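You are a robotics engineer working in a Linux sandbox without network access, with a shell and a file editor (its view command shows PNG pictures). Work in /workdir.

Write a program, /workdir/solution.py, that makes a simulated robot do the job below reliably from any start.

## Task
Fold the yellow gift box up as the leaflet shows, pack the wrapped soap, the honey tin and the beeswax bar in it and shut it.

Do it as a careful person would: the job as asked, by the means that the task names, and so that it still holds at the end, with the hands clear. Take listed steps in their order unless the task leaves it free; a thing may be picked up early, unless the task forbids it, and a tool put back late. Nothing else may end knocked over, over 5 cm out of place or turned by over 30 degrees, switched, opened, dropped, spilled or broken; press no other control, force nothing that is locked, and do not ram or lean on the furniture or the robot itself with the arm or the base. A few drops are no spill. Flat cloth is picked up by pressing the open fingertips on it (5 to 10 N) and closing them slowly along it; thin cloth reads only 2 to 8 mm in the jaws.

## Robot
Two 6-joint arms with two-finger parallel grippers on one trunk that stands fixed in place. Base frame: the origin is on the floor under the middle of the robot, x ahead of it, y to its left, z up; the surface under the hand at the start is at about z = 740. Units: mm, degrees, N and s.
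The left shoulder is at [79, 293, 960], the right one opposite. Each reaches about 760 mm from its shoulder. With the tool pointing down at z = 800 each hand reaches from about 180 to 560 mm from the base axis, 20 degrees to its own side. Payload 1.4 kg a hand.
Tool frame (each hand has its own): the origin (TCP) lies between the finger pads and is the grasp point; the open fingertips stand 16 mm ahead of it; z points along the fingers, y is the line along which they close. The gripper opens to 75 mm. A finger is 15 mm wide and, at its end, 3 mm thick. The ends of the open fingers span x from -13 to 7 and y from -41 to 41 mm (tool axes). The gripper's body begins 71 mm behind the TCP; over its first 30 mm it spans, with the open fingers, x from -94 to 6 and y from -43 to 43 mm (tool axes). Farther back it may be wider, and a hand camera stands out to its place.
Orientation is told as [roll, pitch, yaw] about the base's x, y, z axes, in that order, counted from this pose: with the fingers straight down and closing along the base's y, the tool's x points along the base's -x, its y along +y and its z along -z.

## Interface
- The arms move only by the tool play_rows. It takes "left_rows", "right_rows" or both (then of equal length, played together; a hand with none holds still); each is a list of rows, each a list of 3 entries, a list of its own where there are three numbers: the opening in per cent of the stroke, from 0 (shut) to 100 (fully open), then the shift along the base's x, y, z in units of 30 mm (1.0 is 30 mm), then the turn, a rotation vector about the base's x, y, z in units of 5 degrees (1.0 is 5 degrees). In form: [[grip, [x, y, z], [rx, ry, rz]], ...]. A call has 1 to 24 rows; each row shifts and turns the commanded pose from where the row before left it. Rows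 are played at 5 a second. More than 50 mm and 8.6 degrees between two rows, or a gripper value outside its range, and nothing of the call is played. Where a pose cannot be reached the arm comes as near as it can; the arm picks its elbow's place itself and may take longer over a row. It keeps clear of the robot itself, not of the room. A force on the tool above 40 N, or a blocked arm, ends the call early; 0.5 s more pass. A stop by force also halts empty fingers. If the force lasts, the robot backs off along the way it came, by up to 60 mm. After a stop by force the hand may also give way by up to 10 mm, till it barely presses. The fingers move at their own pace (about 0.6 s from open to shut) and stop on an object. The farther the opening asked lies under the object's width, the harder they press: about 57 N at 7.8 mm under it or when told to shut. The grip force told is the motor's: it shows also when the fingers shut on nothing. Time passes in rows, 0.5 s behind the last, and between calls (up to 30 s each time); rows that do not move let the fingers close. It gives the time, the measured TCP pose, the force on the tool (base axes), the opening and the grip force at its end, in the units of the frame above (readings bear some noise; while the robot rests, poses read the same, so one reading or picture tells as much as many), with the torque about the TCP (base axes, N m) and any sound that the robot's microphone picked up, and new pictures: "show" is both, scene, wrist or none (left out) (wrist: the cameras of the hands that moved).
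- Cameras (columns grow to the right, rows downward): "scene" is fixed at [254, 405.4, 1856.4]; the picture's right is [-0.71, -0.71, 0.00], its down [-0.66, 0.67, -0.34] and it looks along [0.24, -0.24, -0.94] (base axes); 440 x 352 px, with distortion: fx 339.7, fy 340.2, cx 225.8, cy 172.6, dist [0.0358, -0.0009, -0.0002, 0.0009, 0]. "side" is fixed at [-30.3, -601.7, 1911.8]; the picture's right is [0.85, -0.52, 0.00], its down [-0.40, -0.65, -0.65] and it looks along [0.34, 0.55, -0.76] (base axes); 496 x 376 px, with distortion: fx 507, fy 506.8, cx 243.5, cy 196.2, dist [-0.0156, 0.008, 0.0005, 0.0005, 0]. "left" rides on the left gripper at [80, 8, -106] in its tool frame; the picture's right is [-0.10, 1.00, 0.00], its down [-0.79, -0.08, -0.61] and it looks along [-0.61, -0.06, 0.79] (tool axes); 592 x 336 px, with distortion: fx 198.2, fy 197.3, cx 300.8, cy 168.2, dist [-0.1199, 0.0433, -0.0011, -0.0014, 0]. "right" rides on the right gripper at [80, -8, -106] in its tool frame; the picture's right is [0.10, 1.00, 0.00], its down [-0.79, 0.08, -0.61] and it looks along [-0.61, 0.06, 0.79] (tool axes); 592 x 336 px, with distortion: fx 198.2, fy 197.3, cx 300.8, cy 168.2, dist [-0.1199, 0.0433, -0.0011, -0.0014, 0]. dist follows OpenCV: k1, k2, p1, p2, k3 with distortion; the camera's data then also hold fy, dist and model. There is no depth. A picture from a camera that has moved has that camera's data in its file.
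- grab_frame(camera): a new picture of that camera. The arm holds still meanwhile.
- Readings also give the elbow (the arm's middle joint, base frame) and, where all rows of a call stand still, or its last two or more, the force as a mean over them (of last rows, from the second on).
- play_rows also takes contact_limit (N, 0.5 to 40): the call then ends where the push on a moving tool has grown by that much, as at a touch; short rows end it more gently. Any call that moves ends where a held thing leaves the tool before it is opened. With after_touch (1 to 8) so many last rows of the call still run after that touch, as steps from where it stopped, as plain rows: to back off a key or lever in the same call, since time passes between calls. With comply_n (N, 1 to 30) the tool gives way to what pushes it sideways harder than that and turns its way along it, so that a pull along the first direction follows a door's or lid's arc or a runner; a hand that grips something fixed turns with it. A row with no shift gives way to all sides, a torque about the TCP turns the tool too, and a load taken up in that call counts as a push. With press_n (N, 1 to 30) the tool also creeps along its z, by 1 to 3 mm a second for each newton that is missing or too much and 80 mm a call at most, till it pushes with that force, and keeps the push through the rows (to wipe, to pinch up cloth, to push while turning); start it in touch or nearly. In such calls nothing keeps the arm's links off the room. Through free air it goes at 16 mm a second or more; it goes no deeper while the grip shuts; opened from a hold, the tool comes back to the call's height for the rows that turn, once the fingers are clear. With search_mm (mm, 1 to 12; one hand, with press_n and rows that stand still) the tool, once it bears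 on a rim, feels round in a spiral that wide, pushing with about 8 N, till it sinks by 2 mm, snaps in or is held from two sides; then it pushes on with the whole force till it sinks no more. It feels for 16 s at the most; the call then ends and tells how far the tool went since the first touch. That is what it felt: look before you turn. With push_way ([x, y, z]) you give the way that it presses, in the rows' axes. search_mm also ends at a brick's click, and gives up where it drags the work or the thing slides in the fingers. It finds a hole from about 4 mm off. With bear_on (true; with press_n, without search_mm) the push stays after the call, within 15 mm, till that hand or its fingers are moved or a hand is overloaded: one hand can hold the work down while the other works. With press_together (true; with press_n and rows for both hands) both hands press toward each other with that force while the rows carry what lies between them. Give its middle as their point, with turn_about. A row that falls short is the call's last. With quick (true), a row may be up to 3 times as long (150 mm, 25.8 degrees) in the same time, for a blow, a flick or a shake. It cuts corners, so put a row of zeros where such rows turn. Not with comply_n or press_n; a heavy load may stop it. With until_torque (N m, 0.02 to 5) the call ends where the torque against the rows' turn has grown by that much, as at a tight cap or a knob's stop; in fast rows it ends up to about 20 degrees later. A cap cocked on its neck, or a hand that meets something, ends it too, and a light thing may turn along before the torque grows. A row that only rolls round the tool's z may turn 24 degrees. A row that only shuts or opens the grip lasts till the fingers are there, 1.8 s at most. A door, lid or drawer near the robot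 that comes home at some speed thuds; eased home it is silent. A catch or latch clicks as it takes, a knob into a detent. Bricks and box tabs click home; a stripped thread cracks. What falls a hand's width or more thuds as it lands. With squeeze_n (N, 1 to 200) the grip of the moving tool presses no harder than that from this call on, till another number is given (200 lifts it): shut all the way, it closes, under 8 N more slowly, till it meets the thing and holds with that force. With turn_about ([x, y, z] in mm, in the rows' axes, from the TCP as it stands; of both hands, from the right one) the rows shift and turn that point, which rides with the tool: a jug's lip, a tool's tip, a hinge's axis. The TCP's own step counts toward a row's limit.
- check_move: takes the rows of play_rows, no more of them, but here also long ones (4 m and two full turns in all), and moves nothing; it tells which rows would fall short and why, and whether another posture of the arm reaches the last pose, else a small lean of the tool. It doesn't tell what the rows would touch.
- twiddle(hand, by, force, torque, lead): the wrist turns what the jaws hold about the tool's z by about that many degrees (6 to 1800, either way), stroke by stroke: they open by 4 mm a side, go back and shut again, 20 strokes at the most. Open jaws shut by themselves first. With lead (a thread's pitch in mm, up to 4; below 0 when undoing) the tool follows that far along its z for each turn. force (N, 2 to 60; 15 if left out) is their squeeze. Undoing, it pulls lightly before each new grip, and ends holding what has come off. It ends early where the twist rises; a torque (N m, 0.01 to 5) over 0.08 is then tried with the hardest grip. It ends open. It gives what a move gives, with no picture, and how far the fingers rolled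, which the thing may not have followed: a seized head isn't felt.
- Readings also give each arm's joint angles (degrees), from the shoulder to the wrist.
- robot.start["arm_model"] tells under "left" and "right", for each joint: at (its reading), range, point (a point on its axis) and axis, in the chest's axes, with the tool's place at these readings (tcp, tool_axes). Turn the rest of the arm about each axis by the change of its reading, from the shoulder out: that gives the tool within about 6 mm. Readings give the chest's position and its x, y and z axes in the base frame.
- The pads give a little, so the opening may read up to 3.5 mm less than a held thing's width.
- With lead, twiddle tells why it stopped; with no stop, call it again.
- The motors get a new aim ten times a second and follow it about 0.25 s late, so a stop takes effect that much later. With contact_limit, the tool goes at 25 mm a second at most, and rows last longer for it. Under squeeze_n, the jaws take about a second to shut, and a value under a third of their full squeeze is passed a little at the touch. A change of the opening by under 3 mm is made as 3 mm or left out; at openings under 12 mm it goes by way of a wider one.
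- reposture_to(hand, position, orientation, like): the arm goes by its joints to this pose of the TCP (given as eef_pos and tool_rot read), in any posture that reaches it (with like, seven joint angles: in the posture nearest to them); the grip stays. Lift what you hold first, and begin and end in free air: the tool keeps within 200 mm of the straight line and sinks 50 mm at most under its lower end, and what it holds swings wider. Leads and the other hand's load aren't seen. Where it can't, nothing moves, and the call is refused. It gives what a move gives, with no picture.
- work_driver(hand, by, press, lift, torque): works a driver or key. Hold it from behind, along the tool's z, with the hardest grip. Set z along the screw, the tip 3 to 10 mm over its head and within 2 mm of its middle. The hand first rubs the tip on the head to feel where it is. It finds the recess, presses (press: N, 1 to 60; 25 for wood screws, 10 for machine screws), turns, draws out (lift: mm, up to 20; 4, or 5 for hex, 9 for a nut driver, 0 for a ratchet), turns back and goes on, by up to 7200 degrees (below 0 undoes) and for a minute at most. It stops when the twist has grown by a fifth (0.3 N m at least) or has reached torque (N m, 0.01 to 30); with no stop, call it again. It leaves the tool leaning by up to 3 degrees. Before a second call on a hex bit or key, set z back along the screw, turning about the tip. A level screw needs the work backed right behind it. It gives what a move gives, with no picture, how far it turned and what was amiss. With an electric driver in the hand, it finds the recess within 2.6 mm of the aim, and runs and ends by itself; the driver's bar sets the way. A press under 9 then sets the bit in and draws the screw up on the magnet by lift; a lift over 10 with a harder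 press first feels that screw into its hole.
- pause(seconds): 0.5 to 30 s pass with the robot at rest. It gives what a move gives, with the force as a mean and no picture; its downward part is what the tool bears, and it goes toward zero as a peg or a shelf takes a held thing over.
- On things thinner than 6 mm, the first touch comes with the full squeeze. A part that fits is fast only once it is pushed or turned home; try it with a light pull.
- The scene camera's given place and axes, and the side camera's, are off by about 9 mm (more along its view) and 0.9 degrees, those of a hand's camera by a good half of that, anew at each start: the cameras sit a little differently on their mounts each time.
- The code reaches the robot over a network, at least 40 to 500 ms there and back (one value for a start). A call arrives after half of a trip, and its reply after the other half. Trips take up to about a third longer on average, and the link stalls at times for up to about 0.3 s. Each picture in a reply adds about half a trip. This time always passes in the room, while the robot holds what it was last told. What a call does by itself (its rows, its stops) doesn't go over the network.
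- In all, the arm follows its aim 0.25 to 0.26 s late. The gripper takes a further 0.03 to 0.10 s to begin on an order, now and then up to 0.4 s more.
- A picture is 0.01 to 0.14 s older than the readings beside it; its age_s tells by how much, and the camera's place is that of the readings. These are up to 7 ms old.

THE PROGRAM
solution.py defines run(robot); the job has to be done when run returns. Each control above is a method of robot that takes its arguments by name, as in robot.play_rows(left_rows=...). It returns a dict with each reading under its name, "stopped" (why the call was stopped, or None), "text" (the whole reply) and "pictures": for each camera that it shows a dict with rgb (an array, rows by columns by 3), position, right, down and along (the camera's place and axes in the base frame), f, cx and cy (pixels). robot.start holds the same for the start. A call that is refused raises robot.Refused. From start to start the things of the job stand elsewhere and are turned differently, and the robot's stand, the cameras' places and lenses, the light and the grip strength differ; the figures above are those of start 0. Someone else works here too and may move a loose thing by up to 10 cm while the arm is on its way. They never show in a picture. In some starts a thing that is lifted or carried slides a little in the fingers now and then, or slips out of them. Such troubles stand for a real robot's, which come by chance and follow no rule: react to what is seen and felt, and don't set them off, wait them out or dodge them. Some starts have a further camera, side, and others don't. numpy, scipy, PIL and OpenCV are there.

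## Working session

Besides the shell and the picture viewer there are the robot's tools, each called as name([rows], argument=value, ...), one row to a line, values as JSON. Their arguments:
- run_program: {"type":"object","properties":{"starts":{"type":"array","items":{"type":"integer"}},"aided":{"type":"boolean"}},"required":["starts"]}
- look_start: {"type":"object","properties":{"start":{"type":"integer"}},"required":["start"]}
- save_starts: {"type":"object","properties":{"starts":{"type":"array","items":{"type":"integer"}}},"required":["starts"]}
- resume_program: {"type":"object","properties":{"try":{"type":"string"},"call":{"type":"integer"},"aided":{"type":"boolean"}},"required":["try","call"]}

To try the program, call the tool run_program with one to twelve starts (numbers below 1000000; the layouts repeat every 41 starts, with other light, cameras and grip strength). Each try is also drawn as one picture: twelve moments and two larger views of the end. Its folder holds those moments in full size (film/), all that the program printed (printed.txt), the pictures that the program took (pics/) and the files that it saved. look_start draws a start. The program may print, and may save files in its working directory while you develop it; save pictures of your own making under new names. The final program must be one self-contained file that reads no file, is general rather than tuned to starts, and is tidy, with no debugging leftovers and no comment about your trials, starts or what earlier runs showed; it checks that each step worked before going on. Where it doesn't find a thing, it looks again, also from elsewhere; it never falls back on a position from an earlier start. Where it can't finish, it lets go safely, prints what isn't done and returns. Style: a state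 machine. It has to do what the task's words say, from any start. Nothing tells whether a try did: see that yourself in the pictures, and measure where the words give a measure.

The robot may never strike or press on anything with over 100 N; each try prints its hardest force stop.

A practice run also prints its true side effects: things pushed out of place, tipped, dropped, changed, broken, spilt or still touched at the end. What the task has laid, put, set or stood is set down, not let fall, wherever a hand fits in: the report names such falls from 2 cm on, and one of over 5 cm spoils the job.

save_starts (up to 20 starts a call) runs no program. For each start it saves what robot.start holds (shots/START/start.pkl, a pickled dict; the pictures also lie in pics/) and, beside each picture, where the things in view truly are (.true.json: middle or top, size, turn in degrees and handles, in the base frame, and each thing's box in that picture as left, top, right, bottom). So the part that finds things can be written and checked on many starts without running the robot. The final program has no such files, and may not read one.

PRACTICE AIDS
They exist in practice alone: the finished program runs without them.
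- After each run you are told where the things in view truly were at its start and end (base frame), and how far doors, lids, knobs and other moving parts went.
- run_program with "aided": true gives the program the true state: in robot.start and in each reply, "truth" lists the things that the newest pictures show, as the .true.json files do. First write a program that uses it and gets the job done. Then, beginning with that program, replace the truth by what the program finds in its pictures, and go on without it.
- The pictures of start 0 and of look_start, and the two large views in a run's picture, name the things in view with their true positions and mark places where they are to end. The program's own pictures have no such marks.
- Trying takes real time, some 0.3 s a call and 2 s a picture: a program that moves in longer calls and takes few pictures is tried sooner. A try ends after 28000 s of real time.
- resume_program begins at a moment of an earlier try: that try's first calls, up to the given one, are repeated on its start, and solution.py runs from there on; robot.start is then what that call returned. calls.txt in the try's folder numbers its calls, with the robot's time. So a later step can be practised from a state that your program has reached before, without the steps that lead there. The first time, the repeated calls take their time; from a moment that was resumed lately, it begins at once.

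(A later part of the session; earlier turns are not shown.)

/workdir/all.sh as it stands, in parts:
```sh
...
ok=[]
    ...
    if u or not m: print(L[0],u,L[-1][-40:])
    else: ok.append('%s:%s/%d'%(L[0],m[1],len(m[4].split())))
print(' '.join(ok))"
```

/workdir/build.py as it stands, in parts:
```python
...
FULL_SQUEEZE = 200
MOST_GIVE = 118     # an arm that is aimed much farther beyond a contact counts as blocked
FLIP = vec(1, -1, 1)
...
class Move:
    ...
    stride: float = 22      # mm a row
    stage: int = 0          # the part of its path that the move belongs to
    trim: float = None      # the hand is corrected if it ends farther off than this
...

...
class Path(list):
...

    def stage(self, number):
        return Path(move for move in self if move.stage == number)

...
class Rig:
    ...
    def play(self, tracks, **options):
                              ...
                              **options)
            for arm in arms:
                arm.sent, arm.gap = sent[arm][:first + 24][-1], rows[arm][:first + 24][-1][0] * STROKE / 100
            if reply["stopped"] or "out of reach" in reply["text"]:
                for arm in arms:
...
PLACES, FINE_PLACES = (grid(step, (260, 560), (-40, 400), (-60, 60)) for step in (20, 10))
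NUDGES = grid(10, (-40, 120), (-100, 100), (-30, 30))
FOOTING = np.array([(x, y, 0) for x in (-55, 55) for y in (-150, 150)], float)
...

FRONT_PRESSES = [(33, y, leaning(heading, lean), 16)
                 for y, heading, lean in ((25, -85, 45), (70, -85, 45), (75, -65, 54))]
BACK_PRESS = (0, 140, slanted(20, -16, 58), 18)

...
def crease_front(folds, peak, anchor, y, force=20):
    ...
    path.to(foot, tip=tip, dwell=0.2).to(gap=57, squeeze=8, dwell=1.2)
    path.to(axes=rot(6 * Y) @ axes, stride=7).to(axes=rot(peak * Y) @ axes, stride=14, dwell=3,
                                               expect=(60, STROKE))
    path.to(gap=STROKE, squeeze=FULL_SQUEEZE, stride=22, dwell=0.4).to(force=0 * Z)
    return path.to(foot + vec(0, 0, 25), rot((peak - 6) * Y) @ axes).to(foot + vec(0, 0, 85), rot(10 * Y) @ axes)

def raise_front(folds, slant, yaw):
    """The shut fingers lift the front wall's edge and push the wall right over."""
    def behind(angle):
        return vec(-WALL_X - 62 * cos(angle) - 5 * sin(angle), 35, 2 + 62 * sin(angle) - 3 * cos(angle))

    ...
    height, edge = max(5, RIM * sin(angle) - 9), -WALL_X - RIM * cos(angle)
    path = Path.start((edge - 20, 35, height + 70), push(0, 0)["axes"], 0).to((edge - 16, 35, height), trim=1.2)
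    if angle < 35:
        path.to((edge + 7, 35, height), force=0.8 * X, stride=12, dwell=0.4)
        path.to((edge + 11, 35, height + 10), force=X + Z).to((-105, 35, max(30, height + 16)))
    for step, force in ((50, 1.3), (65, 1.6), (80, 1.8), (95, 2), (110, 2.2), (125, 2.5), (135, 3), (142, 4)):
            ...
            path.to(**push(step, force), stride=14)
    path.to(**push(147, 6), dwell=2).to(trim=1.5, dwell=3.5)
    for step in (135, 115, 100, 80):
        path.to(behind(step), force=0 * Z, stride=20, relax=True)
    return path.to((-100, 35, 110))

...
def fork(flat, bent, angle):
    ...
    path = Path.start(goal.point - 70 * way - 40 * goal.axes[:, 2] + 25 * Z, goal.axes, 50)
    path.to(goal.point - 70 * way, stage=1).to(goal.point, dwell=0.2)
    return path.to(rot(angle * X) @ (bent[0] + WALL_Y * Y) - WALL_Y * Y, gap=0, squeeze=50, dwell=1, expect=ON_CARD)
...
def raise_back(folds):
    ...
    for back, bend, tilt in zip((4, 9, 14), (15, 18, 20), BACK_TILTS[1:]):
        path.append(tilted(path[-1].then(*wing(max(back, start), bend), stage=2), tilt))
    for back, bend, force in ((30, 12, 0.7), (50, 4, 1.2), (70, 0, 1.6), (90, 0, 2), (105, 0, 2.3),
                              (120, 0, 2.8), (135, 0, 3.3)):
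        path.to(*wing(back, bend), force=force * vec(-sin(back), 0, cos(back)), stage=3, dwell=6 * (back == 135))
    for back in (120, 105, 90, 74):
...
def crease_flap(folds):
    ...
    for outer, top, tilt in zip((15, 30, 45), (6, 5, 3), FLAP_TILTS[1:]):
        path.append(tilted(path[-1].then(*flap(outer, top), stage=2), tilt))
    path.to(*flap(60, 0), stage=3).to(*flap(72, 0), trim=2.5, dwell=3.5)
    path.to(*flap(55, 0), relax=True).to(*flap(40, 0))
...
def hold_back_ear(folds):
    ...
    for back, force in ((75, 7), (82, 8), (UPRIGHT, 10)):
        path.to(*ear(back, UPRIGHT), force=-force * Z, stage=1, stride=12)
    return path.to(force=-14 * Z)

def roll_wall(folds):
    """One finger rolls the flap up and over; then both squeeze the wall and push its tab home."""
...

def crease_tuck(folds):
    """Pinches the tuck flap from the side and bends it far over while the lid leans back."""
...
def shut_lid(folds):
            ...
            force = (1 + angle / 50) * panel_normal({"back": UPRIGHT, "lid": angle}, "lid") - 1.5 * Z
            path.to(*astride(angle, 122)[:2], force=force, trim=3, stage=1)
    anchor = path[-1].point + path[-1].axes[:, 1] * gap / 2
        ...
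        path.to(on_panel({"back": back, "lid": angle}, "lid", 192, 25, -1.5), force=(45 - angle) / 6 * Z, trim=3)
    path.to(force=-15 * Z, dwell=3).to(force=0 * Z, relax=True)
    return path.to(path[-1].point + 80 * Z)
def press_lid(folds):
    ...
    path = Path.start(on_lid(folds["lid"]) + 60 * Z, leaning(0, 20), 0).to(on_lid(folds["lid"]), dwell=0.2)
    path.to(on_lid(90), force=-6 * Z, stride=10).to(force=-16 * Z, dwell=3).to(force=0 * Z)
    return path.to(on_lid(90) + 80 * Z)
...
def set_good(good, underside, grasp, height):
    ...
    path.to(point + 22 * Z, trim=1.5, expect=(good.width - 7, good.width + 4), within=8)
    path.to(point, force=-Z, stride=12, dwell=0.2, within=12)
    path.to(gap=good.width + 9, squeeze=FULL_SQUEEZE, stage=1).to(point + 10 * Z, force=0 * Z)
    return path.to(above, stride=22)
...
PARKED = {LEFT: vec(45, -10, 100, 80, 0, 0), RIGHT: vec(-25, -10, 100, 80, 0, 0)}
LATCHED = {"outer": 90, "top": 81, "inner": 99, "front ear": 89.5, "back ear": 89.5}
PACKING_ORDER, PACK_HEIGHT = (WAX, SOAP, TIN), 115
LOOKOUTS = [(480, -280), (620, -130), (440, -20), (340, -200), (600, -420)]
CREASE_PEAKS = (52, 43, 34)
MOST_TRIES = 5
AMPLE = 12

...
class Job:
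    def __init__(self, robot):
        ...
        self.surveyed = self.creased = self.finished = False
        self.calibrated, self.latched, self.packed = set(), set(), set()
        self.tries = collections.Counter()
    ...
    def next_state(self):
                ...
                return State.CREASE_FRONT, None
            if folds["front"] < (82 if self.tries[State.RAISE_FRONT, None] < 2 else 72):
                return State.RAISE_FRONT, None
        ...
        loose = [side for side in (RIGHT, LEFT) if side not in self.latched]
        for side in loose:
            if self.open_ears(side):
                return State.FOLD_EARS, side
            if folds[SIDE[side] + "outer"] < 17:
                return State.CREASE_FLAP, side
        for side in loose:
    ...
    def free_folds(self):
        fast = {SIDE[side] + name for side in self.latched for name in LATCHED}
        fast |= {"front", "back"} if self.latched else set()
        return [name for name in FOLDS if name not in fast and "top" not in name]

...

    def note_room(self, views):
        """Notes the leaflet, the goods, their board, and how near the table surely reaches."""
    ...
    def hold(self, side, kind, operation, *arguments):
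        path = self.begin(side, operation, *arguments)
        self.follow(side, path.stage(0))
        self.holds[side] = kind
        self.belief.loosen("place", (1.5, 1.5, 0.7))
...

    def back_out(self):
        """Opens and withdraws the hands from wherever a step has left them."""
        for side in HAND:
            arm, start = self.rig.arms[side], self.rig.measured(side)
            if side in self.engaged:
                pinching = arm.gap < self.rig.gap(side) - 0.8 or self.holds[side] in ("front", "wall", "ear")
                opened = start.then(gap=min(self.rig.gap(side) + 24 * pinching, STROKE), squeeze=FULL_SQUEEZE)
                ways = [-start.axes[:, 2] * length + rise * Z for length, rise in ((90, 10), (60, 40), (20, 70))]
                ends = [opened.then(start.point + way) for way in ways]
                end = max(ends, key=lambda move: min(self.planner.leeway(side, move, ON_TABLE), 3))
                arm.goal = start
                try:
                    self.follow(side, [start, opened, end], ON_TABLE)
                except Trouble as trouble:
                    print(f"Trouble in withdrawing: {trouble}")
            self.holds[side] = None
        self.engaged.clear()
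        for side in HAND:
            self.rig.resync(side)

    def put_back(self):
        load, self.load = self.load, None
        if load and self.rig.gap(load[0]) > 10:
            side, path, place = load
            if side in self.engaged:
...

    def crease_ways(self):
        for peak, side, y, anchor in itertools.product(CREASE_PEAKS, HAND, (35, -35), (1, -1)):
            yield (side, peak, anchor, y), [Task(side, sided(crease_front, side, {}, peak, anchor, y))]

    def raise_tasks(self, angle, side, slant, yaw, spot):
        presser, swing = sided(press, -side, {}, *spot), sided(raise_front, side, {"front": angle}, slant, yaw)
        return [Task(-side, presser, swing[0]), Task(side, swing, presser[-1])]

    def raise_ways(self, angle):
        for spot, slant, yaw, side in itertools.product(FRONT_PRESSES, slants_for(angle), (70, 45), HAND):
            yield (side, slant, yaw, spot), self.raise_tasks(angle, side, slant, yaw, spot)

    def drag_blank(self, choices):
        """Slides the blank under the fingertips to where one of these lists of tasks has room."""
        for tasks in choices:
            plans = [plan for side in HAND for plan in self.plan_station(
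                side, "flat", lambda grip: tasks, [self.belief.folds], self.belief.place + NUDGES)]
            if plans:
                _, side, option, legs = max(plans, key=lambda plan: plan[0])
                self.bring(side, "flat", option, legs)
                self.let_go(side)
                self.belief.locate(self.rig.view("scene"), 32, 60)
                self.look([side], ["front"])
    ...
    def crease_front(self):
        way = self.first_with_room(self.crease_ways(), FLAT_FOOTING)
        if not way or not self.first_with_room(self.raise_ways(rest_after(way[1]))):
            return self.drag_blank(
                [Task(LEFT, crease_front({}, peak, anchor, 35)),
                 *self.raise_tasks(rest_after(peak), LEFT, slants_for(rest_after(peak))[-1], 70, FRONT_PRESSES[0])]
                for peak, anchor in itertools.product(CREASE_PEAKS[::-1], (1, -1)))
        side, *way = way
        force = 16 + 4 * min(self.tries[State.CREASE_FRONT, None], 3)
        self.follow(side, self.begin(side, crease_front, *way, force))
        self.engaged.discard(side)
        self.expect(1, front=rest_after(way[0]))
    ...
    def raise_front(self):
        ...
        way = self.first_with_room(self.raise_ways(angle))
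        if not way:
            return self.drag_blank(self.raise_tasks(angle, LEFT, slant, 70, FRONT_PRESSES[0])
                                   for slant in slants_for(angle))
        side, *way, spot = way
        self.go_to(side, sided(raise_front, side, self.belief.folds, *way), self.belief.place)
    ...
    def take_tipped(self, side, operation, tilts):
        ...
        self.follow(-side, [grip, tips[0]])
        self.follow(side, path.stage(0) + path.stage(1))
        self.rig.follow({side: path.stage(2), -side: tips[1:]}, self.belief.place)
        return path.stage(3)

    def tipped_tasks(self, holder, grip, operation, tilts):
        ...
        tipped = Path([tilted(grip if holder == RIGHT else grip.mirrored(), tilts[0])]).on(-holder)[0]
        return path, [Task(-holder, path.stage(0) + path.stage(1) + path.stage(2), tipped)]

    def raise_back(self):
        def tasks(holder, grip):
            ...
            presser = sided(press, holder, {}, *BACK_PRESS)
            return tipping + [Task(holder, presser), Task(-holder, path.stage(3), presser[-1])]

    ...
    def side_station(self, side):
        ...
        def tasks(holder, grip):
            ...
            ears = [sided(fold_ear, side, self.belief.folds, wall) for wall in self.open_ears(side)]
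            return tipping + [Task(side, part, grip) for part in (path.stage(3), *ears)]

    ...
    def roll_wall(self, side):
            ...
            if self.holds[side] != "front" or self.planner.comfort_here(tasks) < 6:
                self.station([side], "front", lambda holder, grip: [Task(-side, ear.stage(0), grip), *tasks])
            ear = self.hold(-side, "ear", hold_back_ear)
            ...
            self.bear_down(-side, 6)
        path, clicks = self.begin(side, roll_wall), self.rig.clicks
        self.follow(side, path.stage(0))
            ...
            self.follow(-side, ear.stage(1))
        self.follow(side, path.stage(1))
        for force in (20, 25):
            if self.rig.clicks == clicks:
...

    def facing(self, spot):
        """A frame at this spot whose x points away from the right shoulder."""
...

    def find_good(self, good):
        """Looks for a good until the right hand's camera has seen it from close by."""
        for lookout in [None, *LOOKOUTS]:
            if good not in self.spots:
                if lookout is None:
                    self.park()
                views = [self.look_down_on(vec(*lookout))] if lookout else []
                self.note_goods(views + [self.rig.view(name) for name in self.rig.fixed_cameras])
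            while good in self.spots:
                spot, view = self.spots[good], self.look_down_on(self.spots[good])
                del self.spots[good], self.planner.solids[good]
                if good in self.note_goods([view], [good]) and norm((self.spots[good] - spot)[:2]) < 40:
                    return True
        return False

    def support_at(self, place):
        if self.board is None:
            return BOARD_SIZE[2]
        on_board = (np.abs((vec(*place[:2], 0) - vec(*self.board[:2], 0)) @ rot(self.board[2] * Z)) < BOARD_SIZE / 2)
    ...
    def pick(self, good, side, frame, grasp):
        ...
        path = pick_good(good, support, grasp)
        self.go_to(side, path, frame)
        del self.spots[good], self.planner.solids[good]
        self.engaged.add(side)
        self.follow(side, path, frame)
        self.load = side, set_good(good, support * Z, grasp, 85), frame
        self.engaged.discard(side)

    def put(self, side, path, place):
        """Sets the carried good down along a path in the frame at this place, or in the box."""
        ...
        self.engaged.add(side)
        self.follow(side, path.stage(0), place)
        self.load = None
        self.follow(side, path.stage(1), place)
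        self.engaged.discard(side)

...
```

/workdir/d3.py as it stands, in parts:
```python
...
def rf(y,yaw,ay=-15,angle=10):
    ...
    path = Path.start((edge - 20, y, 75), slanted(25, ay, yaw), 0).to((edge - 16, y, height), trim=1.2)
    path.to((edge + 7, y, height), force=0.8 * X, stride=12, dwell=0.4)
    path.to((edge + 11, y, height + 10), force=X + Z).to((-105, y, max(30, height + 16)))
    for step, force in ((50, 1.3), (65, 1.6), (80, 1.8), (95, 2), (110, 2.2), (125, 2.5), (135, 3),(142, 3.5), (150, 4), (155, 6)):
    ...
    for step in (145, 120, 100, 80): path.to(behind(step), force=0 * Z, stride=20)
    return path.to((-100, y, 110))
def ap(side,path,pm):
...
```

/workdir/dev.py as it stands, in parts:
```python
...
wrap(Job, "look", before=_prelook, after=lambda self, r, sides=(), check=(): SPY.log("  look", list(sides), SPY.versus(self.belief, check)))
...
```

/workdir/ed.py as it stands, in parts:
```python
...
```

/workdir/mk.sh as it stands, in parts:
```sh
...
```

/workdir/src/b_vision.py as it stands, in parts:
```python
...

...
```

```bash
cd /workdir; cp -r src src_058; cat > /tmp/p1.py <<'EOF'
from ed import *
sub(C,[("MOST_GIVE = 118 ","MOST_GIVE = 100 "),
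("    stage: int = 0          # the part","    stage: str = \"start\"    # the part"),
('''    def stage(self, number):
        return Path(move for move in self if move.stage == number)''','''    def stage(self, *names):
        return Path(move for move in self if move.stage in names)'''),
('''                for arm in arms:
                    arm.restart(self.joints(arm.side))
''','''                for arm in self.arms.values() if reply["stopped"] else arms:
                    arm.restart(self.joints(arm.side))
'''),
("NUDGES = grid(10, (-40, 120), (-100, 100), (-30, 30))","SHIFTS, NUDGES = (grid(10, (-40, 120), (-100, 100), (-turn, turn)) for turn in (0, 30))"),
])
sub(D,[
('''FRONT_PRESSES = [(33, y, leaning(heading, lean), 16)
                 for y, heading, lean in ((25, -85, 45), (70, -85, 45), (75, -65, 54))]
''','''# How one hand presses the blank down, and where along the front wall the other one pushes meanwhile.
FRONT_PRESSES = [((33, y, leaning(heading, lean), 16), along)
                 for y, heading, lean, along in ((25, -85, 45, 35), (70, -85, 45, -20), (75, -65, 54, -20))]
'''),
('''    path.to(axes=rot(6 * Y) @ axes, stride=7).to(axes=rot(peak * Y) @ axes, stride=14, dwell=3,
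                                               expect=(60, STROKE))
    path.to(gap=STROKE,''','''    for angle in (0.8, 1.6, 2.4):
        path.to(axes=rot(angle * Y) @ axes, stage="ease", dwell=0.8)
    path.to(axes=rot(6 * Y) @ axes, stage="roll", stride=7)
    path.to(axes=rot(peak * Y) @ axes, stride=14, dwell=3, expect=(60, 72))
    path.to(force=-10 * Z).to(gap=STROKE,'''),
("def raise_front(folds, slant, yaw):","def raise_front(folds, slant, yaw, y):"),
("        return vec(-WALL_X - 62 * cos(angle) - 5 * sin(angle), 35, 2 + 62 * sin(angle) - 3 * cos(angle))",
 "        radius = np.interp(angle, (110, 140), (62, 58))\n        return vec(-WALL_X - radius * cos(angle) - 5 * sin(angle), y, 2 + radius * sin(angle) - 3 * cos(angle))"),
("Path.start((edge - 20, 35, height + 70), push(0, 0)[\"axes\"], 0).to((edge - 16, 35, height), trim=1.2)","Path.start((edge - 20, y, height + 70), push(0, 0)[\"axes\"], 0).to((edge - 16, y, height), trim=1.2)"),
("path.to((edge + 7, 35, height),","path.to((edge + 7, y, height),"),
("path.to((edge + 11, 35, height + 10), force=X + Z).to((-105, 35, max(30, height + 16)))","path.to((edge + 11, y, height + 10), force=X + Z).to((-105, y, max(30, height + 16)))"),
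("    path.to(**push(147, 6), dwell=2).to(trim=1.5, dwell=3.5)\n","    path.to(**push(147, 12), dwell=5.5)\n"),
("return path.to((-100, 35, 110))","return path.to((-100, y, 110))"),
("path.to(goal.point - 70 * way, stage=1)","path.to(goal.point - 70 * way)"),
("bend), stage=2), tilt))","bend), stage=\"lower\"), tilt))"),
("stage=3, dwell=6 * (back == 135))","stage=\"bend\",\n                dwell=6 * (back == 135))"),
("top), stage=2), tilt))","top), stage=\"lower\"), tilt))"),
("path.to(*flap(60, 0), stage=3)","path.to(*flap(60, 0), stage=\"bend\")"),
("force=-force * Z, stage=1, stride=12)","force=-force * Z, stage=\"upright\", stride=12)"),
("force=force, trim=3, stage=1)","force=force, trim=3, stage=\"shut\")"),
("path.to(force=-15 * Z, dwell=3).to(force=0 * Z, relax=True)","path.to(force=-11 * Z, dwell=3).to(force=0 * Z, relax=True)"),
("to(force=-16 * Z, dwell=3)","to(force=-12 * Z, dwell=3)"),
("dwell=0.2, within=12)","dwell=0.2, within=26)"),
("squeeze=FULL_SQUEEZE, stage=1).to(point + 10 * Z","squeeze=FULL_SQUEEZE, stage=\"leave\").to(point + 10 * Z"),
])
between(D,"def roll_wall(folds):","def crease_tuck(folds):",'''def roll_wall(folds, height=17):
    """One finger rolls the flap up and over; both clamp the wall at this height and stroke its tab home."""
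    x, gap = 5, 62
    finger = vec(0, -gap / 2 - 2, 16)

    def axes(lean):
        return rot(-lean * X) @ leaning(0, 32)

    def push(outer, top, lean):
        shape = {"left outer": outer, "left top": top, "left inner": top}
        return dict(point=on_panel(shape, "left inner", x, 216, -4), axes=axes(lean),
                    force=panel_normal(shape, "left inner"))

    if folds["left top"] < 25:
        path = Path.start((x - 30, 290, 100), axes(45), 7.5).to((x, 255, 25), dwell=0.2).to((x, 195, 25))
        path.to(push(42, 0, 45)["point"]).to(push(48, 2, 42)["point"], axes(42), gap=gap, tip=finger, dwell=0.4)
        path.to(**push(60, 4, 35)).to(**push(80, 8, 15))
        for outer, top, lean in ((87, 18, 5), (88, 28, 0), (88, 37, 0), (88, 46, 0)):
            path.to(**push(outer, top, lean), stage="roll", dwell=0.4 * (top == 46))
    else:
        # A flap that is curled already is stood up by the outer finger, with the inner one above it.
        path = Path.start((x - 30, 190, 140), axes(45), gap, finger).to((x, 150, 84)).to((x, 56, 86), stride=14)
        path.to((x, 45, 76), axes(20), stage="roll", dwell=0.4)
    path.to((x, 92 - gap / 2, 55), axes(0), tip=TIP, force=-Z, stride=22, dwell=0.6)
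    path.to((x, 92 - gap / 2, 35), dwell=0.4).to((x, 72, 28), gap=40, force=0 * Z, dwell=0.4)
    path.to((x, 79, height), gap=26, stage="clamp", dwell=0.4).to((x, 85, height), gap=0, dwell=1)
    path.to(squeeze=10, stage="stroke", dwell=0.4).to(squeeze=3, dwell=0.4).to(force=-15 * Z, dwell=0.4)
    path.to(force=-20 * Z, stage="harder", dwell=0.6)
    path.to(force=0 * Z, stage="hold").to(gap=22, squeeze=FULL_SQUEEZE).to((0, 85, 45))
    return path.to(gap=0, squeeze=40, expect=ON_TWO_CARDS).to(force=-6 * Z)


def leave_wall(folds):
    """The way off a rolled wall that has not latched and springs open."""
    path = Path.start((5, 79, 28), leaning(0, 32), 26)
    return path.to((5, 62, 35), gap=70, dwell=0.4).back(110)


''')
sub(E,[
('''LATCHED = {"outer": 90, "top": 81, "inner": 99, "front ear": 89.5, "back ear": 89.5}
''','''LATCHED = {"outer": 90, "top": 81, "inner": 99, "front ear": 89.5, "back ear": 89.5}
CURLED = {"outer": 48, "top": 56, "inner": 49, "front ear": 85, "back ear": 85}
CLAMP_HEIGHTS = (17, 28, 14, 28, 20)
'''),
("CREASE_PEAKS = (52, 43, 34)\n","CREASE_PEAKS = (52, 43, 34)\nPUSHING_YAWS = (70, -100, 90, -120)\n"),
("self.calibrated, self.latched, self.packed = set(), set(), set()","self.calibrated, self.rolled, self.latched, self.packed = set(), set(), set(), set()"),
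('''            if folds["front"] < (82 if self.tries[State.RAISE_FRONT, None] < 2 else 72):''','''            if folds["front"] < 78:'''),
('''        for side in loose:
            if self.open_ears(side):
                return State.FOLD_EARS, side
            if folds[SIDE[side] + "outer"] < 17:
''','''        for side in loose:
            if side not in self.rolled and self.open_ears(side):
                return State.FOLD_EARS, side
            if side not in self.rolled and folds[SIDE[side] + "outer"] < 17:
'''),
('''        fast |= {"front", "back"} if self.latched else set()
''','''        fast |= {SIDE[side] + name for side in self.rolled for name in CURLED if name != "outer"}
        fast |= {"front", "back"} if self.latched else set()
'''),
('''        self.follow(side, path.stage(0))
        self.holds[side] = kind''','''        self.follow(side, path.stage("start"))
        self.holds[side] = kind'''),
# front wall
('''    def raise_tasks(self, angle, side, slant, yaw, spot):
        presser, swing = sided(press, -side, {}, *spot), sided(raise_front, side, {"front": angle}, slant, yaw)
''','''    def raise_tasks(self, angle, side, slant, yaw, y, spot):
        presser, swing = sided(press, -side, {}, *spot), sided(raise_front, side, {"front": angle}, slant, yaw, y)
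'''),
('''        for spot, slant, yaw, side in itertools.product(FRONT_PRESSES, slants_for(angle), (70, 45), HAND):
            yield (side, slant, yaw, spot), self.raise_tasks(angle, side, slant, yaw, spot)
''','''        for (spot, y), slant, yaw, side in itertools.product(FRONT_PRESSES, slants_for(angle), PUSHING_YAWS, HAND):
            yield (side, slant, yaw, y, spot), self.raise_tasks(angle, side, slant, yaw, y, spot)
'''),
('''        for tasks in choices:
            plans = [plan for side in HAND for plan in self.plan_station(
                side, "flat", lambda grip: tasks, [self.belief.folds], self.belief.place + NUDGES)]
''','''        for nudges, tasks in itertools.product((SHIFTS, NUDGES), choices):
            plans = [plan for side in HAND for plan in self.plan_station(
                side, "flat", lambda grip: tasks, [self.belief.folds], self.belief.place + nudges)]
'''),
('''                 *self.raise_tasks(rest_after(peak), LEFT, slants_for(rest_after(peak))[-1], 70, FRONT_PRESSES[0])]
                for peak, anchor in itertools.product(CREASE_PEAKS[::-1], (1, -1)))
''','''                 *self.raise_tasks(rest_after(peak), LEFT, slants_for(rest_after(peak))[-1], 70, y, spot)]
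                for (spot, y), peak, anchor in itertools.product(FRONT_PRESSES[:2], CREASE_PEAKS[::-1], (1, -1)))
'''),
('''        self.follow(side, self.begin(side, crease_front, *way, force))
''','''        path = self.begin(side, crease_front, *way, force)
        self.follow(side, path.stage("start"))
        for move in path.stage("ease"):
            if self.rig.gap(side) > 69:     # the table's friction keeps the outer fingertip from the edge
                self.follow(side, [move])
        self.follow(side, path.stage("roll"))
'''),
('''            return self.drag_blank(self.raise_tasks(angle, LEFT, slant, 70, FRONT_PRESSES[0])
                                   for slant in slants_for(angle))
''','''            return self.drag_blank(self.raise_tasks(angle, LEFT, slant, 70, y, spot)
                                   for (spot, y), slant in itertools.product(FRONT_PRESSES[:2], slants_for(angle)))
'''),
('''        self.follow(side, path.stage(0) + path.stage(1))
        self.rig.follow({side: path.stage(2), -side: tips[1:]}, self.belief.place)
        return path.stage(3)
''','''        self.follow(side, path.stage("start"))
        self.rig.follow({side: path.stage("lower"), -side: tips[1:]}, self.belief.place)
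        return path.stage("bend")
'''),
("path.stage(0) + path.stage(1) + path.stage(2), tipped)]","path.stage(\"start\", \"lower\"), tipped)]"),
("Task(-holder, path.stage(3), presser[-1])","Task(-holder, path.stage(\"bend\"), presser[-1])"),
("for part in (path.stage(3), *ears)]","for part in (path.stage(\"bend\"), *ears)]"),
("[Task(-side, ear.stage(0), grip), *tasks]","[Task(-side, ear.stage(\"start\"), grip), *tasks]"),
('''        self.follow(side, path.stage(0), place)
        self.load = None
        self.follow(side, path.stage(1), place)
''','''        self.follow(side, path.stage("start"), place)
        self.load = None
        self.follow(side, path.stage("leave"), place)
'''),
('''        self.follow(side, path.stage(0))
        self.holds[-side] = None''','''        self.follow(side, path.stage("start"))
        self.holds[-side] = None'''),
('''        self.follow(side, path.stage(1))
        self.expect(2, tuck=92''','''        self.follow(side, path.stage("shut"))
        self.expect(2, tuck=92'''),
])
between(E,"        path, clicks = self.begin(side, roll_wall), self.rig.clicks","    def facing(self, spot):",'''        path = self.begin(side, roll_wall)
        self.follow(side, path.stage("start"))
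        if first:
            self.follow(-side, ear.stage("upright"))
        self.rolled.add(side)
        self.expect(8, **{SIDE[side] + name: angle for name, angle in CURLED.items()})
        if not self.latch(side, path):
            self.follow(side, sided(leave_wall, side, folds))
            self.engaged.discard(side)
            raise Trouble("the tab did not click")
        self.latched.add(side)
        self.expect(1, front=UPRIGHT, back=UPRIGHT, **{SIDE[side] + name: angle for name, angle in LATCHED.items()})
        self.follow(side, path.stage("hold"))
        self.holds[side] = "wall" if first else "latch"
        self.belief.loosen("lid", 4)
        self.let_go(-side)

    def latch(self, side, path):
        """Rolls the wall in and works on it until its tab is heard to click into the floor."""
        clicks = self.rig.clicks
        self.follow(side, path.stage("roll"))
        for height in CLAMP_HEIGHTS:
            path = sided(roll_wall, side, self.belief.folds, height)
            for stage in ("clamp", "stroke", "harder"):
                self.follow(side, path.stage(stage))
                if self.rig.clicks > clicks:
                    return True
                if self.rig.gap(side) > 12:     # the tab has jammed on its way to the slot
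                    break
        return False

''')
between(E,"    def back_out(self):","    def put_back(self):",'''    def back_out(self):
        """Withdraws the hands from wherever a step has left them, one that holds the box last."""
        for side in sorted(self.engaged, key=lambda side: bool(self.holds[side])):
            try:
                self.withdraw(side)
            except Trouble as trouble:
                print(f"Trouble in withdrawing: {trouble}")
                self.rig.swing(side, [lifted(self.rig.joints(side), 70)], self.rig.arms[side].gap)
            self.holds[side] = None
            self.engaged.discard(side)
        for side in HAND:
            self.rig.resync(side)

    def withdraw(self, side):
        gap = self.rig.gap(side)
        pinching = self.rig.arms[side].gap < gap - 0.8 or self.holds[side] in ("front", "wall", "ear")
        self.rig.swing(side, [self.rig.joints(side)], min(gap + 24 * pinching, STROKE))
        start = self.rig.arms[side].goal.then(squeeze=FULL_SQUEEZE)
        ends = [start.then(start.point - length * start.axes[:, 2] + rise * Z)
                for length, rise in ((100, 10), (60, 50), (20, 80))]
        end = max(ends, key=lambda move: min(self.planner.leeway(side, move, ON_TABLE), 3))
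        self.follow(side, [start, end], ON_TABLE)

''')
between(E,"    def find_good(self, good):","    def support_at(self, place):",'''    def find_good(self, good):
        """Looks for a good until it has been seen twice at one spot, if possible from close by."""
        missed = None
        for lookout in [None, *LOOKOUTS]:
            for _ in range(3):
                if good in self.spots:
                    view, missed = self.look_down_on(self.spots[good]), self.forget(good)
                    if good in self.note_goods([view], [good]) and norm((self.spots[good] - missed)[:2]) < 40:
                        return True
            if lookout is None:
                self.park()
            views = [self.look_down_on(vec(*lookout))] if lookout else []
            found = self.note_goods(views + [self.rig.view(name) for name in self.rig.fixed_cameras])
            if good in found and missed is not None and good.shift(found[good], missed) < 10:
                return True
        return False

''')
sub(E,[
('''    def note_room(self, views):''','''    def forget(self, good):
        del self.planner.solids[good]
        return self.spots.pop(good)

    def note_room(self, views):'''),
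('''        self.go_to(side, path, frame)
        del self.spots[good], self.planner.solids[good]
        self.engaged.add(side)
        self.follow(side, path, frame)
''','''        self.go_to(side, path, frame)
        spot = self.spots[good]
        if good.shift(self.note_goods([self.rig.view(HAND[side])], [good]).get(good, spot), spot) > 11:
            raise Shifted(f"the {good.name} has been moved")
        self.forget(good)
        self.engaged.add(side)
        self.follow(side, path, frame)
'''),
])
EOF
python3 /tmp/p1.py; sed -n 345,430p src/b_vision.py; grep -n "match" src/b_vision.py
```

```text
            _, score, _, spot = cv2.minMaxLoc(cv2.matchTemplate(evidence, pattern, cv2.TM_CCORR))
            best = max(best, (score, *(self.place[:2] + steps[np.add(spot, half)]), yaw))
        self.reset("place", best[1:], (15, 15, 4))


@dataclass(frozen=True)
class Good:
    """A thing to pack: its size, and where in the box's frame its underside goes."""
    name: str
    length: float
    width: float
    height: float
    berth: tuple

    @property
    def round(self):
        return self.length == self.width


SOAP = Good("wrapped soap", 78, 48, 17, (4, -21, CARD))
WAX = Good("beeswax bar", 75, 34, 16, (4, 29, CARD))
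TIN = Good("honey tin", 56, 56, 18, (4, -16, CARD + SOAP.height))
GOODS = (SOAP, WAX, TIN)
BOARD_SIZE = vec(130, 280, 8)
LEAFLET_SIZE = vec(430, 300, 275)


def blobs(mask):
    return [c[:, 0] for c in cv2.findContours(np.uint8(mask), cv2.RETR_LIST, cv2.CHAIN_APPROX_NONE)[0]]


def standing_out(good, view):
    """The colour map in which a good is brighter than its surroundings, and levels to cut it at."""
    if good is SOAP:
        return -view.warm, np.arange(-0.28, 0.06, 0.04)
    if good is WAX:
        return view.yellow, np.arange(0.31, 0.8, 0.05)
    return -view.yellow, np.arange(-0.46, -0.05, 0.04)


def looks_like(good, view, inside, ring):
    warm, yellow = view.warm[inside], view.yellow[inside]
    if good is SOAP:
        green = (warm < max(0.02, np.median(view.warm[ring]) - 0.22)) & (yellow > 0.15)
        return green.mean() > 0.12 and np.percentile(yellow, 10) < min(np.median(yellow[green]) - 0.1, 0.42)
    if good is WAX:
        return np.median(warm) > 0.33 * np.median(yellow) and np.median(view.light[inside]) > 0.45
    return np.median(view.light[inside]) > 0.5 and np.percentile(view.warm[ring], 22) > np.median(warm) + 0.02


def spot_good(good, view, camera, support):
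    """Each (misfit, place) at which a view shows something of a good's colour, shape and size."""
    image, levels = standing_out(good, view)
    height, spots = support + good.height * (1 if good.round else 0.5), []
    for contour in (c for level in levels for c in blobs(image > level) if 24 < len(c) < 600):
        if contour.min() < 1 or (contour.max(0) > np.flip(image.shape) - 2).any():
            continue
        hull = cv2.convexHull(contour)
        outline = np.float32(view.cast(camera, hull[:, 0], height)[:, :2])
        centre, size, yaw = cv2.minAreaRect(outline)
        yaw += 90 * (size[1] > size[0])
        ray = vec(*centre, height) - camera[1]
        pixel = norm(ray) / view.focal[0]
        if not (120 < centre[0] < 950 and abs(centre[1]) < 650) or norm(ray) > -2.2 * ray[2]:
            continue
        # Seen at a slant, a block's sides widen its outline; of the tin only the top is white.
        slant = -7 if good.round else np.abs(ray @ rot(yaw * Z))[:2] / -ray[2] * good.height
        misfit = norm((np.sort(size)[::-1] + pixel / 2 - vec(good.length, good.width) - slant) / (4 + pixel))
        fill = cv2.contourArea(outline) / max(size[0] * size[1], 1)
        misfit += abs(fill - (0.79 if good.round else 0.93)) / 0.12
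        if misfit > 2.5:
            continue
        inside = cv2.fillPoly(np.zeros(image.shape, np.uint8), [hull], 1)
        distance = cv2.distanceTransform(1 - inside, cv2.DIST_L2, 3) * pixel
        inside, ring = inside > 0, (distance > 2 + pixel) & (distance < 11 + pixel)
        if good.round and pixel < 1.6:      # from close by, the tin's gold rim shows round its label
            ring = (distance > 0) & (distance < 3 + pixel)
        contrast = np.median(image[inside]) - np.percentile(image[ring], 65)
        if contrast > 0.09 and np.mean(view.yellow[ring] < 0.13) < 0.35 and looks_like(good, view, inside, ring):
            spots.append((misfit + 0.1 / contrast, vec(*centre, yaw)))
    return spots


def spot_board(view, camera, goods):
    """The place of the pale board, near the goods that have been seen."""
    if not goods:
263:        """Fits the card's outline to these views. Keeps the result only if it is a good match."""
291:        matched, seen = np.sum(shares, 0) if shares else (0, 0)
292:        self.match = matched, seen, drift @ information @ drift
293:        if matched < max(25, 0.55 * seen) or self.match[2] > 60:
345:            _, score, _, spot = cv2.minMaxLoc(cv2.matchTemplate(evidence, pattern, cv2.TM_CCORR))
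446:        _, score, _, spot = cv2.minMaxLoc(cv2.matchTemplate(evidence, 2 * shape - grown(shape, 3), cv2.TM_CCORR))
```

```bash
cd /workdir; sed -n 288,298p src/b_vision.py; cat > /tmp/p2.py <<'EOF'
from ed import *
sub(B,[('''        return self.length == self.width
''','''        return self.length == self.width

    def shift(self, place, other):
        """How far the good's corners have come from one place to the other."""
        x, y, turn = place - other
        return norm(vec(x, y, 0 if self.round else 0.6 * ((turn + 90) % 180 - 90)))
'''),
('''        self.match = matched, seen, drift @ information @ drift
        if matched < max(25, 0.55 * seen) or self.match[2] > 60:
''','''        if not convincing(matched, seen, drift @ information @ drift):
'''),
('''def finger_outline(gap):''','''def convincing(matched, seen, surprise):
    """Whether a fit has found enough of an outline, and near enough to where that was expected."""
    return matched >= max(25, 0.55 * seen) and surprise <= 60


def finger_outline(gap):'''),
])
sub(E,[
('''    def crease_ways(self):
        for peak, side, y, anchor in itertools.product(CREASE_PEAKS, HAND, (35, -35), (1, -1)):''','''    def crease_ways(self):
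        peaks = [peak for peak in CREASE_PEAKS if self.first_with_room(self.raise_ways(rest_after(peak)))]
        for peak, side, y, anchor in itertools.product(peaks, HAND, (35, -35), (1, -1)):'''),
("        if not way or not self.first_with_room(self.raise_ways(rest_after(way[1]))):\n","        if not way:\n"),
('''                self.bring(side, "flat", option, legs)
                self.let_go(side)
''','''                for share in (0.3, 0.15):       # the card slips, so the fingertips go farther than it has to
                    beyond = [leg + share * (leg - self.belief.place) for leg in legs]
                    grip = sided(grip_flat, side, {}, *option)[-1]
                    if legs and self.planner.carry_room(side, grip, [self.belief.place, *beyond]):
                        legs = beyond
                        break
                self.bring(side, "flat", option, legs)
                self.let_go(side)
'''),
])
sub('dev.py',[('''def _fit(self, r, views):
    SPY.lastfit = self.match
    if not r or self.match[0] < 0.7 * self.match[1] or self.match[2] > 25: SPY.log("  fit", "ok" if r else "FAILED", [v.name for v in views], "%d/%d chi %.0f" % self.match)
''','''_convincing = convincing
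def convincing(*a):
    SPY.lastfit = a; return _convincing(*a)
def _fit(self, r, views):
    m = SPY.lastfit
    if not r or m[0] < 0.7 * m[1] or m[2] > 25: SPY.log("  fit", "ok" if r else "FAILED", [v.name for v in views], "%d/%d chi %.0f" % m)
'''),
('''def _room(self, r, views):''','''def _goods(self, r, views, goods=GOODS):
    tr = lambda n: vec(*SPY.T[n]["centre"][:2], SPY.T[n]["yaw"]) if n in SPY.T else 0
    if len(self.calibrated) == 2: SPY.log("  goods", [v.name for v in views], [(g.name[-4:], p.round(), (p - tr(g.name) + 90) % 180 - 90) for g, p in r.items()])
wrap(Job, "note_goods", after=_goods)
def _room(self, r, views):''')])
sub('stub.py',[('''    _carry(self,side,legs)
''','''    p0=self.belief.place.copy()
    _carry(self,side,legs)
    if self.holds[side]=='flat':
        self.belief.mean[self.belief.slots['place']]=p0+(legs[-1]-p0)*(.7,.7,.25)
        if abs(legs[-1][2]-p0[2])>1: CARRY[-1]+='R'
''')])
sub('all.sh',[("len(m[4].split())))","len(m[4].split()))+'f'*m[4].count('fl')+'R'*m[4].count('R'))")])
EOF
python3 /tmp/p2.py; ./mk.sh dev "CAP=800;TROUBLES=3"; ./all.sh
```

```text
            step, total = robust_step(information, drift, *map(np.concatenate, zip(*found)))
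            drift += step
            self.mean = start + drift[:size]
        matched, seen = np.sum(shares, 0) if shares else (0, 0)
        self.match = matched, seen, drift @ information @ drift
        if matched < max(25, 0.55 * seen) or self.match[2] > 60:
            self.mean = start
            return False
        self.cov = np.linalg.inv(total)[:size, :size]
        return True

2535 solution.py
0:657/6 1:676/8 2:701/9fR 3:709/10 4:667/7 5:683/7f 6:659/7 7:749/10 8:662/7 9:712/9f 10:693/9fR 11:743/12ffRR 12:702/8f 13:654/7 14:668/8 15:683/10 16:707/10f 17:695/7fR 18:661/7 19:667/7 20:689/7 21:756/13 22:666/7 23:665/7f 24:665/7 25:699/7fR 26:719/9 27:676/8f 28:708/8f 29:650/6 30:653/6 31:660/7 32:676/7 33:685/9 34:677/8f 35:684/9f 36:691/9f 37:713/8f 38:713/10f 39:758/11
```

```bash
cd /workdir; timeout 550 python3 stub.py 2 10 11 17 25 -v 2>&1 | grep -A1 "==\|flat\|_FRONT" | grep -v "^--\|CALIB\|SURVEY\|RAISE_BACK" | cut -c1-120
```

```text
== start 2
   71 cpu   2 CREASE_FRONT  None         at [486. 298.  13.] {}
        carry left flat [[480.0, 265.0, -7.0], [473.0, 233.0, -26.0]]
   98 cpu  10 CREASE_FRONT  None         at [477. 252.   3.] {}
  125 cpu  13 RAISE_FRONT   None         at [477. 252.   3.] {}
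== start 10
   67 cpu   2 CREASE_FRONT  None         at [391. 277.  32.] {}
        carry left flat [[411.0, 247.0, 17.0], [431.0, 217.0, 2.0]]
   93 cpu  10 CREASE_FRONT  None         at [419. 235.  24.] {}
  121 cpu  13 RAISE_FRONT   None         at [419. 235.  24.] {}
== start 11
   66 cpu   2 CREASE_FRONT  None         at [312. 239.   2.] {}
        carry left flat [[352.0, 249.0, -6.0], [392.0, 259.0, -13.0]]
   96 cpu  15 CREASE_FRONT  None         at [368. 253.  -2.] {}
        carry left flat [[381.0, 266.0, -12.0], [394.0, 279.0, -21.0]]
  129 cpu  34 CREASE_FRONT  None         at [386. 271.  -7.] {}
  158 cpu  37 RAISE_FRONT   None         at [386. 271.  -7.] {}
== start 17
   68 cpu   2 CREASE_FRONT  None         at [316. 134.  25.] {}
        carry left flat [[394.0, 127.0, -14.0], [472.0, 121.0, -14.0]]
   97 cpu  11 CREASE_FRONT  None         at [425. 125.  15.] {}
  122 cpu  12 RAISE_FRONT   None         at [425. 125.  15.] {}
== start 25
   69 cpu   2 CREASE_FRONT  None         at [464. 156.  32.] {}
        carry left flat [[383.0, 64.0, 18.0], [441.0, 110.0, 3.0]]
   97 cpu   9 CREASE_FRONT  None         at [448. 124.  25.] {}
  123 cpu  10 RAISE_FRONT   None         at [448. 124.  25.] {}
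```

```bash
cd /workdir; cat d1.py | head -20; cat > /tmp/t1.py <<'EOF'
import sys;sys.path.insert(0,'/workdir')
from d1 import *
import time
for i in map(int,sys.argv[1:]):
    J=upto(i,State.CREASE_FRONT);B=J.belief;P=B.place+grid(10,(-80,140),(-140,140),(0,0));t0=time.process_time()
    def best(ways,foot):
        ways=list(ways);S=np.array([J.planner.comfort(P,t,[B.folds],foot,keep=200) for w,t in ways]);return S.max(0),[ways[k][0] for k in S.argmax(0)]
    for peak in CREASE_PEAKS:
        c,cw=best((((side,peak,anchor,y),[Task(side,sided(crease_front,side,{},peak,anchor,y))]) for side,y,anchor in itertools.product(HAND,(35,-35),(1,-1))),FLAT_FOOTING)
        r,rw=best(J.raise_ways(rest_after(peak)),FOOTING)
        s=np.minimum(c,r);k=np.argmax(s-norm(P-B.place)/60)
        print(i,B.place.round(),peak,'n',np.isfinite(c).sum(),np.isfinite(r).sum(),np.isfinite(s).sum(),'best',(P[k]-B.place),s[k].round(1),cw[k],rw[k][:4],rw[k][4][1],'cpu %.0f'%(time.process_time()-t0))
EOF
python3 /tmp/t1.py 2 10 11 17 25 2>&1 | grep -v "^=="
```

```text
from stub import *
import stub
class Stop(Exception): pass
def upto(i,state,subject=None):
    T=truth(i);stub.GP={g:vec(*T[g.name]['centre'][:2],T[g.name]['yaw']) for g in GOODS if g.name in T};stub.LOG=[];stub.CARRY=[]
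    R=Stub(i);J=R.job=Job(R);J.T=T;o=J.next_state
    def n():
        r=o()
        if r[0] is state and subject in(None,r[1]): raise Stop
        return r
    J.next_state=n
    try: J.run()
    except Stop: pass
    return J
if __name__=='__main__':
  for i in (2,7,10,11,17,19,21,25,30,32,33):
    J=upto(i,State.CREASE_FRONT);P=J.planner;pl=J.belief.place
    print(i,pl,'edge %.0f'%P.table_edge,'board',J.board,[truth(i).get('goods board',{}).get(k) for k in('centre','yaw')],'boxclear %.0f'%P.box_clearance(J.belief.folds,pl[None])[0])
    for way in itertools.product((LEFT,RIGHT),(1,-1)):
        ts=J.front_tasks(*way);print('   ',way,[('%.0f'%min(P.leeway(t.side,m,pl) for m in t.path),'%.0f'%min(P.clearance(*P.spheres(t.side,m,pl)) for m in t.path)) for t in ts],'apart %.0f'%min(apart(P.spheres(ts[2].side,m,pl),P.spheres(-ts[2].side,ts[2].partner,pl)) for m in ts[2].path))
2 [486. 298.  13.] 52 n 0 49 0 best [ -80. -140.    0.] -inf (1, 52, 1, 35) (1, 25, 70, 35) 25 cpu 4
2 [486. 298.  13.] 43 n 1 49 1 best [-10. -60.   0.] 2.6 (1, 43, -1, 35) (1, 25, 70, -20) 75 cpu 6
2 [486. 298.  13.] 34 n 85 49 3 best [-10. -50.   0.] 13.8 (1, 34, -1, 35) (1, 25, 70, -20) 75 cpu 8
10 [391. 277.  32.] 52 n 163 34 32 best [  0. -60.   0.] 18.7 (1, 52, 1, 35) (1, 7, -100, -20) 75 cpu 3
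10 [391. 277.  32.] 43 n 248 16 15 best [ 10. -70.   0.] 14.5 (1, 43, 1, 35) (1, 16, -100, -20) 75 cpu 5
10 [391. 277.  32.] 34 n 245 6 5 best [ 20. -80.   0.] 9.2 (1, 34, 1, 35) (1, 25, -120, -20) 75 cpu 7
11 [312. 239.   2.] 52 n 0 0 0 best [ -80. -140.    0.] -inf (1, 52, 1, 35) (1, 25, 70, 35) 25 cpu 5
11 [312. 239.   2.] 43 n 0 0 0 best [ -80. -140.    0.] -inf (1, 43, 1, 35) (1, 25, 70, 35) 25 cpu 8
11 [312. 239.   2.] 34 n 0 0 0 best [ -80. -140.    0.] -inf (1, 34, 1, 35) (1, 25, 70, 35) 25 cpu 10
17 [316. 134.  25.] 52 n 30 31 30 best [ 30. -30.   0.] 13.2 (1, 52, 1, -35) (-1, 7, 70, 35) 25 cpu 6
17 [316. 134.  25.] 43 n 31 14 14 best [ 70. -40.   0.] 12.2 (1, 43, 1, 35) (-1, 16, 70, 35) 25 cpu 10
17 [316. 134.  25.] 34 n 31 3 3 best [140. -60.   0.] 13.6 (1, 34, 1, 35) (-1, 25, 70, 35) 25 cpu 12
25 [464. 156.  32.] 52 n 39 68 23 best [-40. -10.   0.] 13.9 (1, 52, 1, 35) (1, 25, -120, -20) 75 cpu 5
25 [464. 156.  32.] 43 n 146 68 49 best [-30. -20.   0.] 21.0 (1, 43, 1, 35) (1, 16, -120, -20) 75 cpu 8
25 [464. 156.  32.] 34 n 153 68 51 best [-40.   0.   0.] 21.0 (1, 34, 1, 35) (1, 25, -120, -20) 75 cpu 11
```

```bash
cd /workdir; ls runs | tail -13; grep -v "fit " runs/058_start11/log.txt | cut -c1-170 | sed -n 4,30p; cat > /tmp/t2.py <<'EOF'
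import sys;sys.path.insert(0,'/workdir')
from d1 import *
J=upto(11,State.CREASE_FRONT);B=J.belief;pl=J.planner
print(B.place,'edge',pl.table_edge,J.board)
for yaw in (0,-5,-10,-15):
  print('yaw',yaw)
  for dx in range(0,101,20):
    P=B.place+np.array([(dx,dy,yaw) for dy in range(-140,141,20)])
    c=np.max([pl.comfort(P,[Task(side,sided(crease_front,side,{},34,anchor,y))],[],FLAT_FOOTING) for side,y,anchor in itertools.product(HAND,(35,-35),(1,-1))],0)
    r=np.max([pl.comfort(P,t,[],FOOTING) for w,t in J.raise_ways(11)],0)
    print('%4d'%dx,' '.join('%4.0f%s%s'%(b,'c'if x>0 else ' ','r'if y>0 else ' ') for b,x,y in zip(pl.box_clearance(B.folds,P),c,r)))
EOF
python3 /tmp/t2.py
```

```text
057_start30
058_start0
058_start11
058_start13
058_start16
058_start21
058_start25
058_start26
058_start29
058_start3
058_start30
058_start39
058_start8
 23  23.7 CALIBRATE -1 at [327. 235.   2.]  | true 
 45  48.6   room dplace [ 9.7 -1.3  0.4]  True edge 173 board [468.3 -87.9 174. ] [458. -90.  -7.] [('soap', array([ 12.2,  -3.9, 178.1])), (' bar', array([ 10.8,  -3.9, 
 45  48.6 CREASE_FRONT  at [322. 238.   2.]  | true 
 45  48.6   begin left grip_flat [0]
 48  55.8   look [1] dplace [ 9.7 -1.3  0.4] 
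 49  58.6   carry left flat [[367.0, 253.0, -5.0], [412.0, 268.0, -13.0]]
 55  66.2   look [1] dplace [ 9.  -2.2  0.4] F -0/0
 55  66.2 CREASE_FRONT  at [381. 261.  -3.]  | true 
 55  66.2   begin left grip_flat [0]
 58  72.2   look [1] dplace [ 8.9 -2.1  0.4] 
 59  75.1   carry left flat [[366.0, 311.0, -18.0], [351.0, 361.0, -33.0]]
 66  84.4   look [1] dplace [ 9.1 -1.3 -0.1] F -1/0
 66  84.4 CREASE_FRONT  at [357. 313. -14.]  | true 
 66  84.4   begin left grip_flat [0]
 69  89.7   look [1] dplace [ 9.1 -1.3 -0.1] 
 70  92.7   carry left flat [[352.0, 343.0, -27.0], [347.0, 373.0, -39.0]]
 76 100.2   look [1] dplace [ 9.  -1.8  0.4] F 0/0
 76 100.2 CREASE_FRONT  at [350. 342. -22.]  | true 
 76 100.2   begin left crease_front [52, -1, 35, 26.0]
 79 104.7   look [1] dplace [ 9.  -1.6  0.4] 
 85 124.1 TROUBLE the left fingers are 55.3 mm apart, not 60 to 75.0 ['crease_front', 'follow', 'follow', 'verify']
 94 130.7   look [1, -1] dplace [ 8.4 -1.2  0.4] Ri 0/0 B 0/-0 F 1/0 Ro -0/0 Rbe -0/0 Rfe 0/0 Lo -0/0 Lbe -1/0 Lfe -1/0 Li 1/-0 Lw 1/0 Lid 0/-0 Rw -0/0
 94 130.7 CREASE_FRONT  at [347. 344. -22.]  | true 
 94 130.7   begin left crease_front [52, -1, 35, 28]
 97 136.6   look [1] dplace [ 8.6 -1.2  0.4] 
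104 160.2 RAISE_FRONT  at [348. 344. -22.]  | true F21
105 162.2   begin right press [33, 25, 16]
[312.1 238.9   1.9] edge 164.28851298309644 [453.  -90.3 174. ]
yaw 0
   0   -2     -2     -2     -2     -2     14     29     31     18      5     -2     -2     -2     -2     -2  
  20   -2     -2     -2     -2     -2      7      9     11     11     -2     -2     -2     -2     -2     -2  
  40   -2     -2     -2     -2     -2     -2     -2     -2     -2     -2     -2     -2     -2     -2     -2  
  60   -2     -2     -2     -2     -2     -2     -2     -2     -2     -2     -2     -2     -2     -2     -2  
  80   -2c    -2c    -2c    -2c    -2c    -2c    -2c    -2c    -2c    -2c    -2c    -2c    -2c    -2c    -2c 
 100   -2c    -2c    -2c    -2c    -2c    -2c    -2c    -2c    -2c    -2c    -2c    -2c    -2c    -2c    -2c 
yaw -5
   0   -2     -2     -2     -2     -2      1     21     41     29     10     -2     -2     -2     -2     -2  
  20   -2     -2     -2     -2     -2      3     23     29     22      3     -2     -2     -2     -2     -2  
  40   -2     -2     -2     -2     -2      5      7     12     14     -2     -2     -2     -2     -2     -2  
  60   -2     -2     -2     -2     -2     -2     -2     -2     -2     -2     -2     -2     -2     -2     -2c 
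  80   -2c    -2c    -2c    -2c    -2c    -2c    -2c    -2c    -2c    -2c    -2c    -2c    -2c    -2c    -2c 
 100   -2c    -2c    -2c    -2c    -2c    -2c    -2c    -2c    -2c    -2c    -2c    -2c    -2c    -2c    -2c 
yaw -10
   0   -2     -2     -2     -2     -2     -2      6     25     41     23      4     -2     -2     -2     -2  
  20   -2     -2     -2     -2     -2     -2      8     28     34     16     -2     -2     -2     -2     -2  
  40   -2     -2     -2     -2     -2     -2     10     23     27      9     -2     -2     -2     -2     -2c 
  60   -2     -2     -2     -2     -2     -1      1      9     11c     2c    -2c    -2c    -2c    -2c    -2c 
  80   -2c    -2c    -2c    -2c    -2c    -2c    -2c    -2c    -2c    -2c    -2c    -2c    -2c    -2c    -2c 
 100   -2c    -2c    -2c    -2c    -2cr   -2cr   -2cr   -2cr   -2cr   -2cr   -2c    -2c    -2c    -2c    -2c 
yaw -15
   0   -2     -2     -2     -2     -2     -2     -2     10     30     37     18     -1     -2     -2     -2  
  20   -2     -2     -2     -2     -2     -2     -2     12     32     29     11     -2     -2     -2     -2c 
  40   -2     -2     -2     -2     -2     -2     -2     14     34     22      4     -2     -2     -2c    -2c 
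  60   -2c    -2c    -2c    -2c    -2c    -2c    -2c    16c    26c    15c    -2c    -2c    -2c    -2c    -2c 
  80   -2c    -2c    -2c    -2c    -2c    -2c    -2c     6c     8c     8c    -2c    -2cr   -2c    -2c    -2c 
 100   -2c    -2c    -2c    -2c    -2c    -2cr   -2cr   -2cr   -2cr   -2cr   -2cr   -2cr   -2cr   -2cr   -2cr
```

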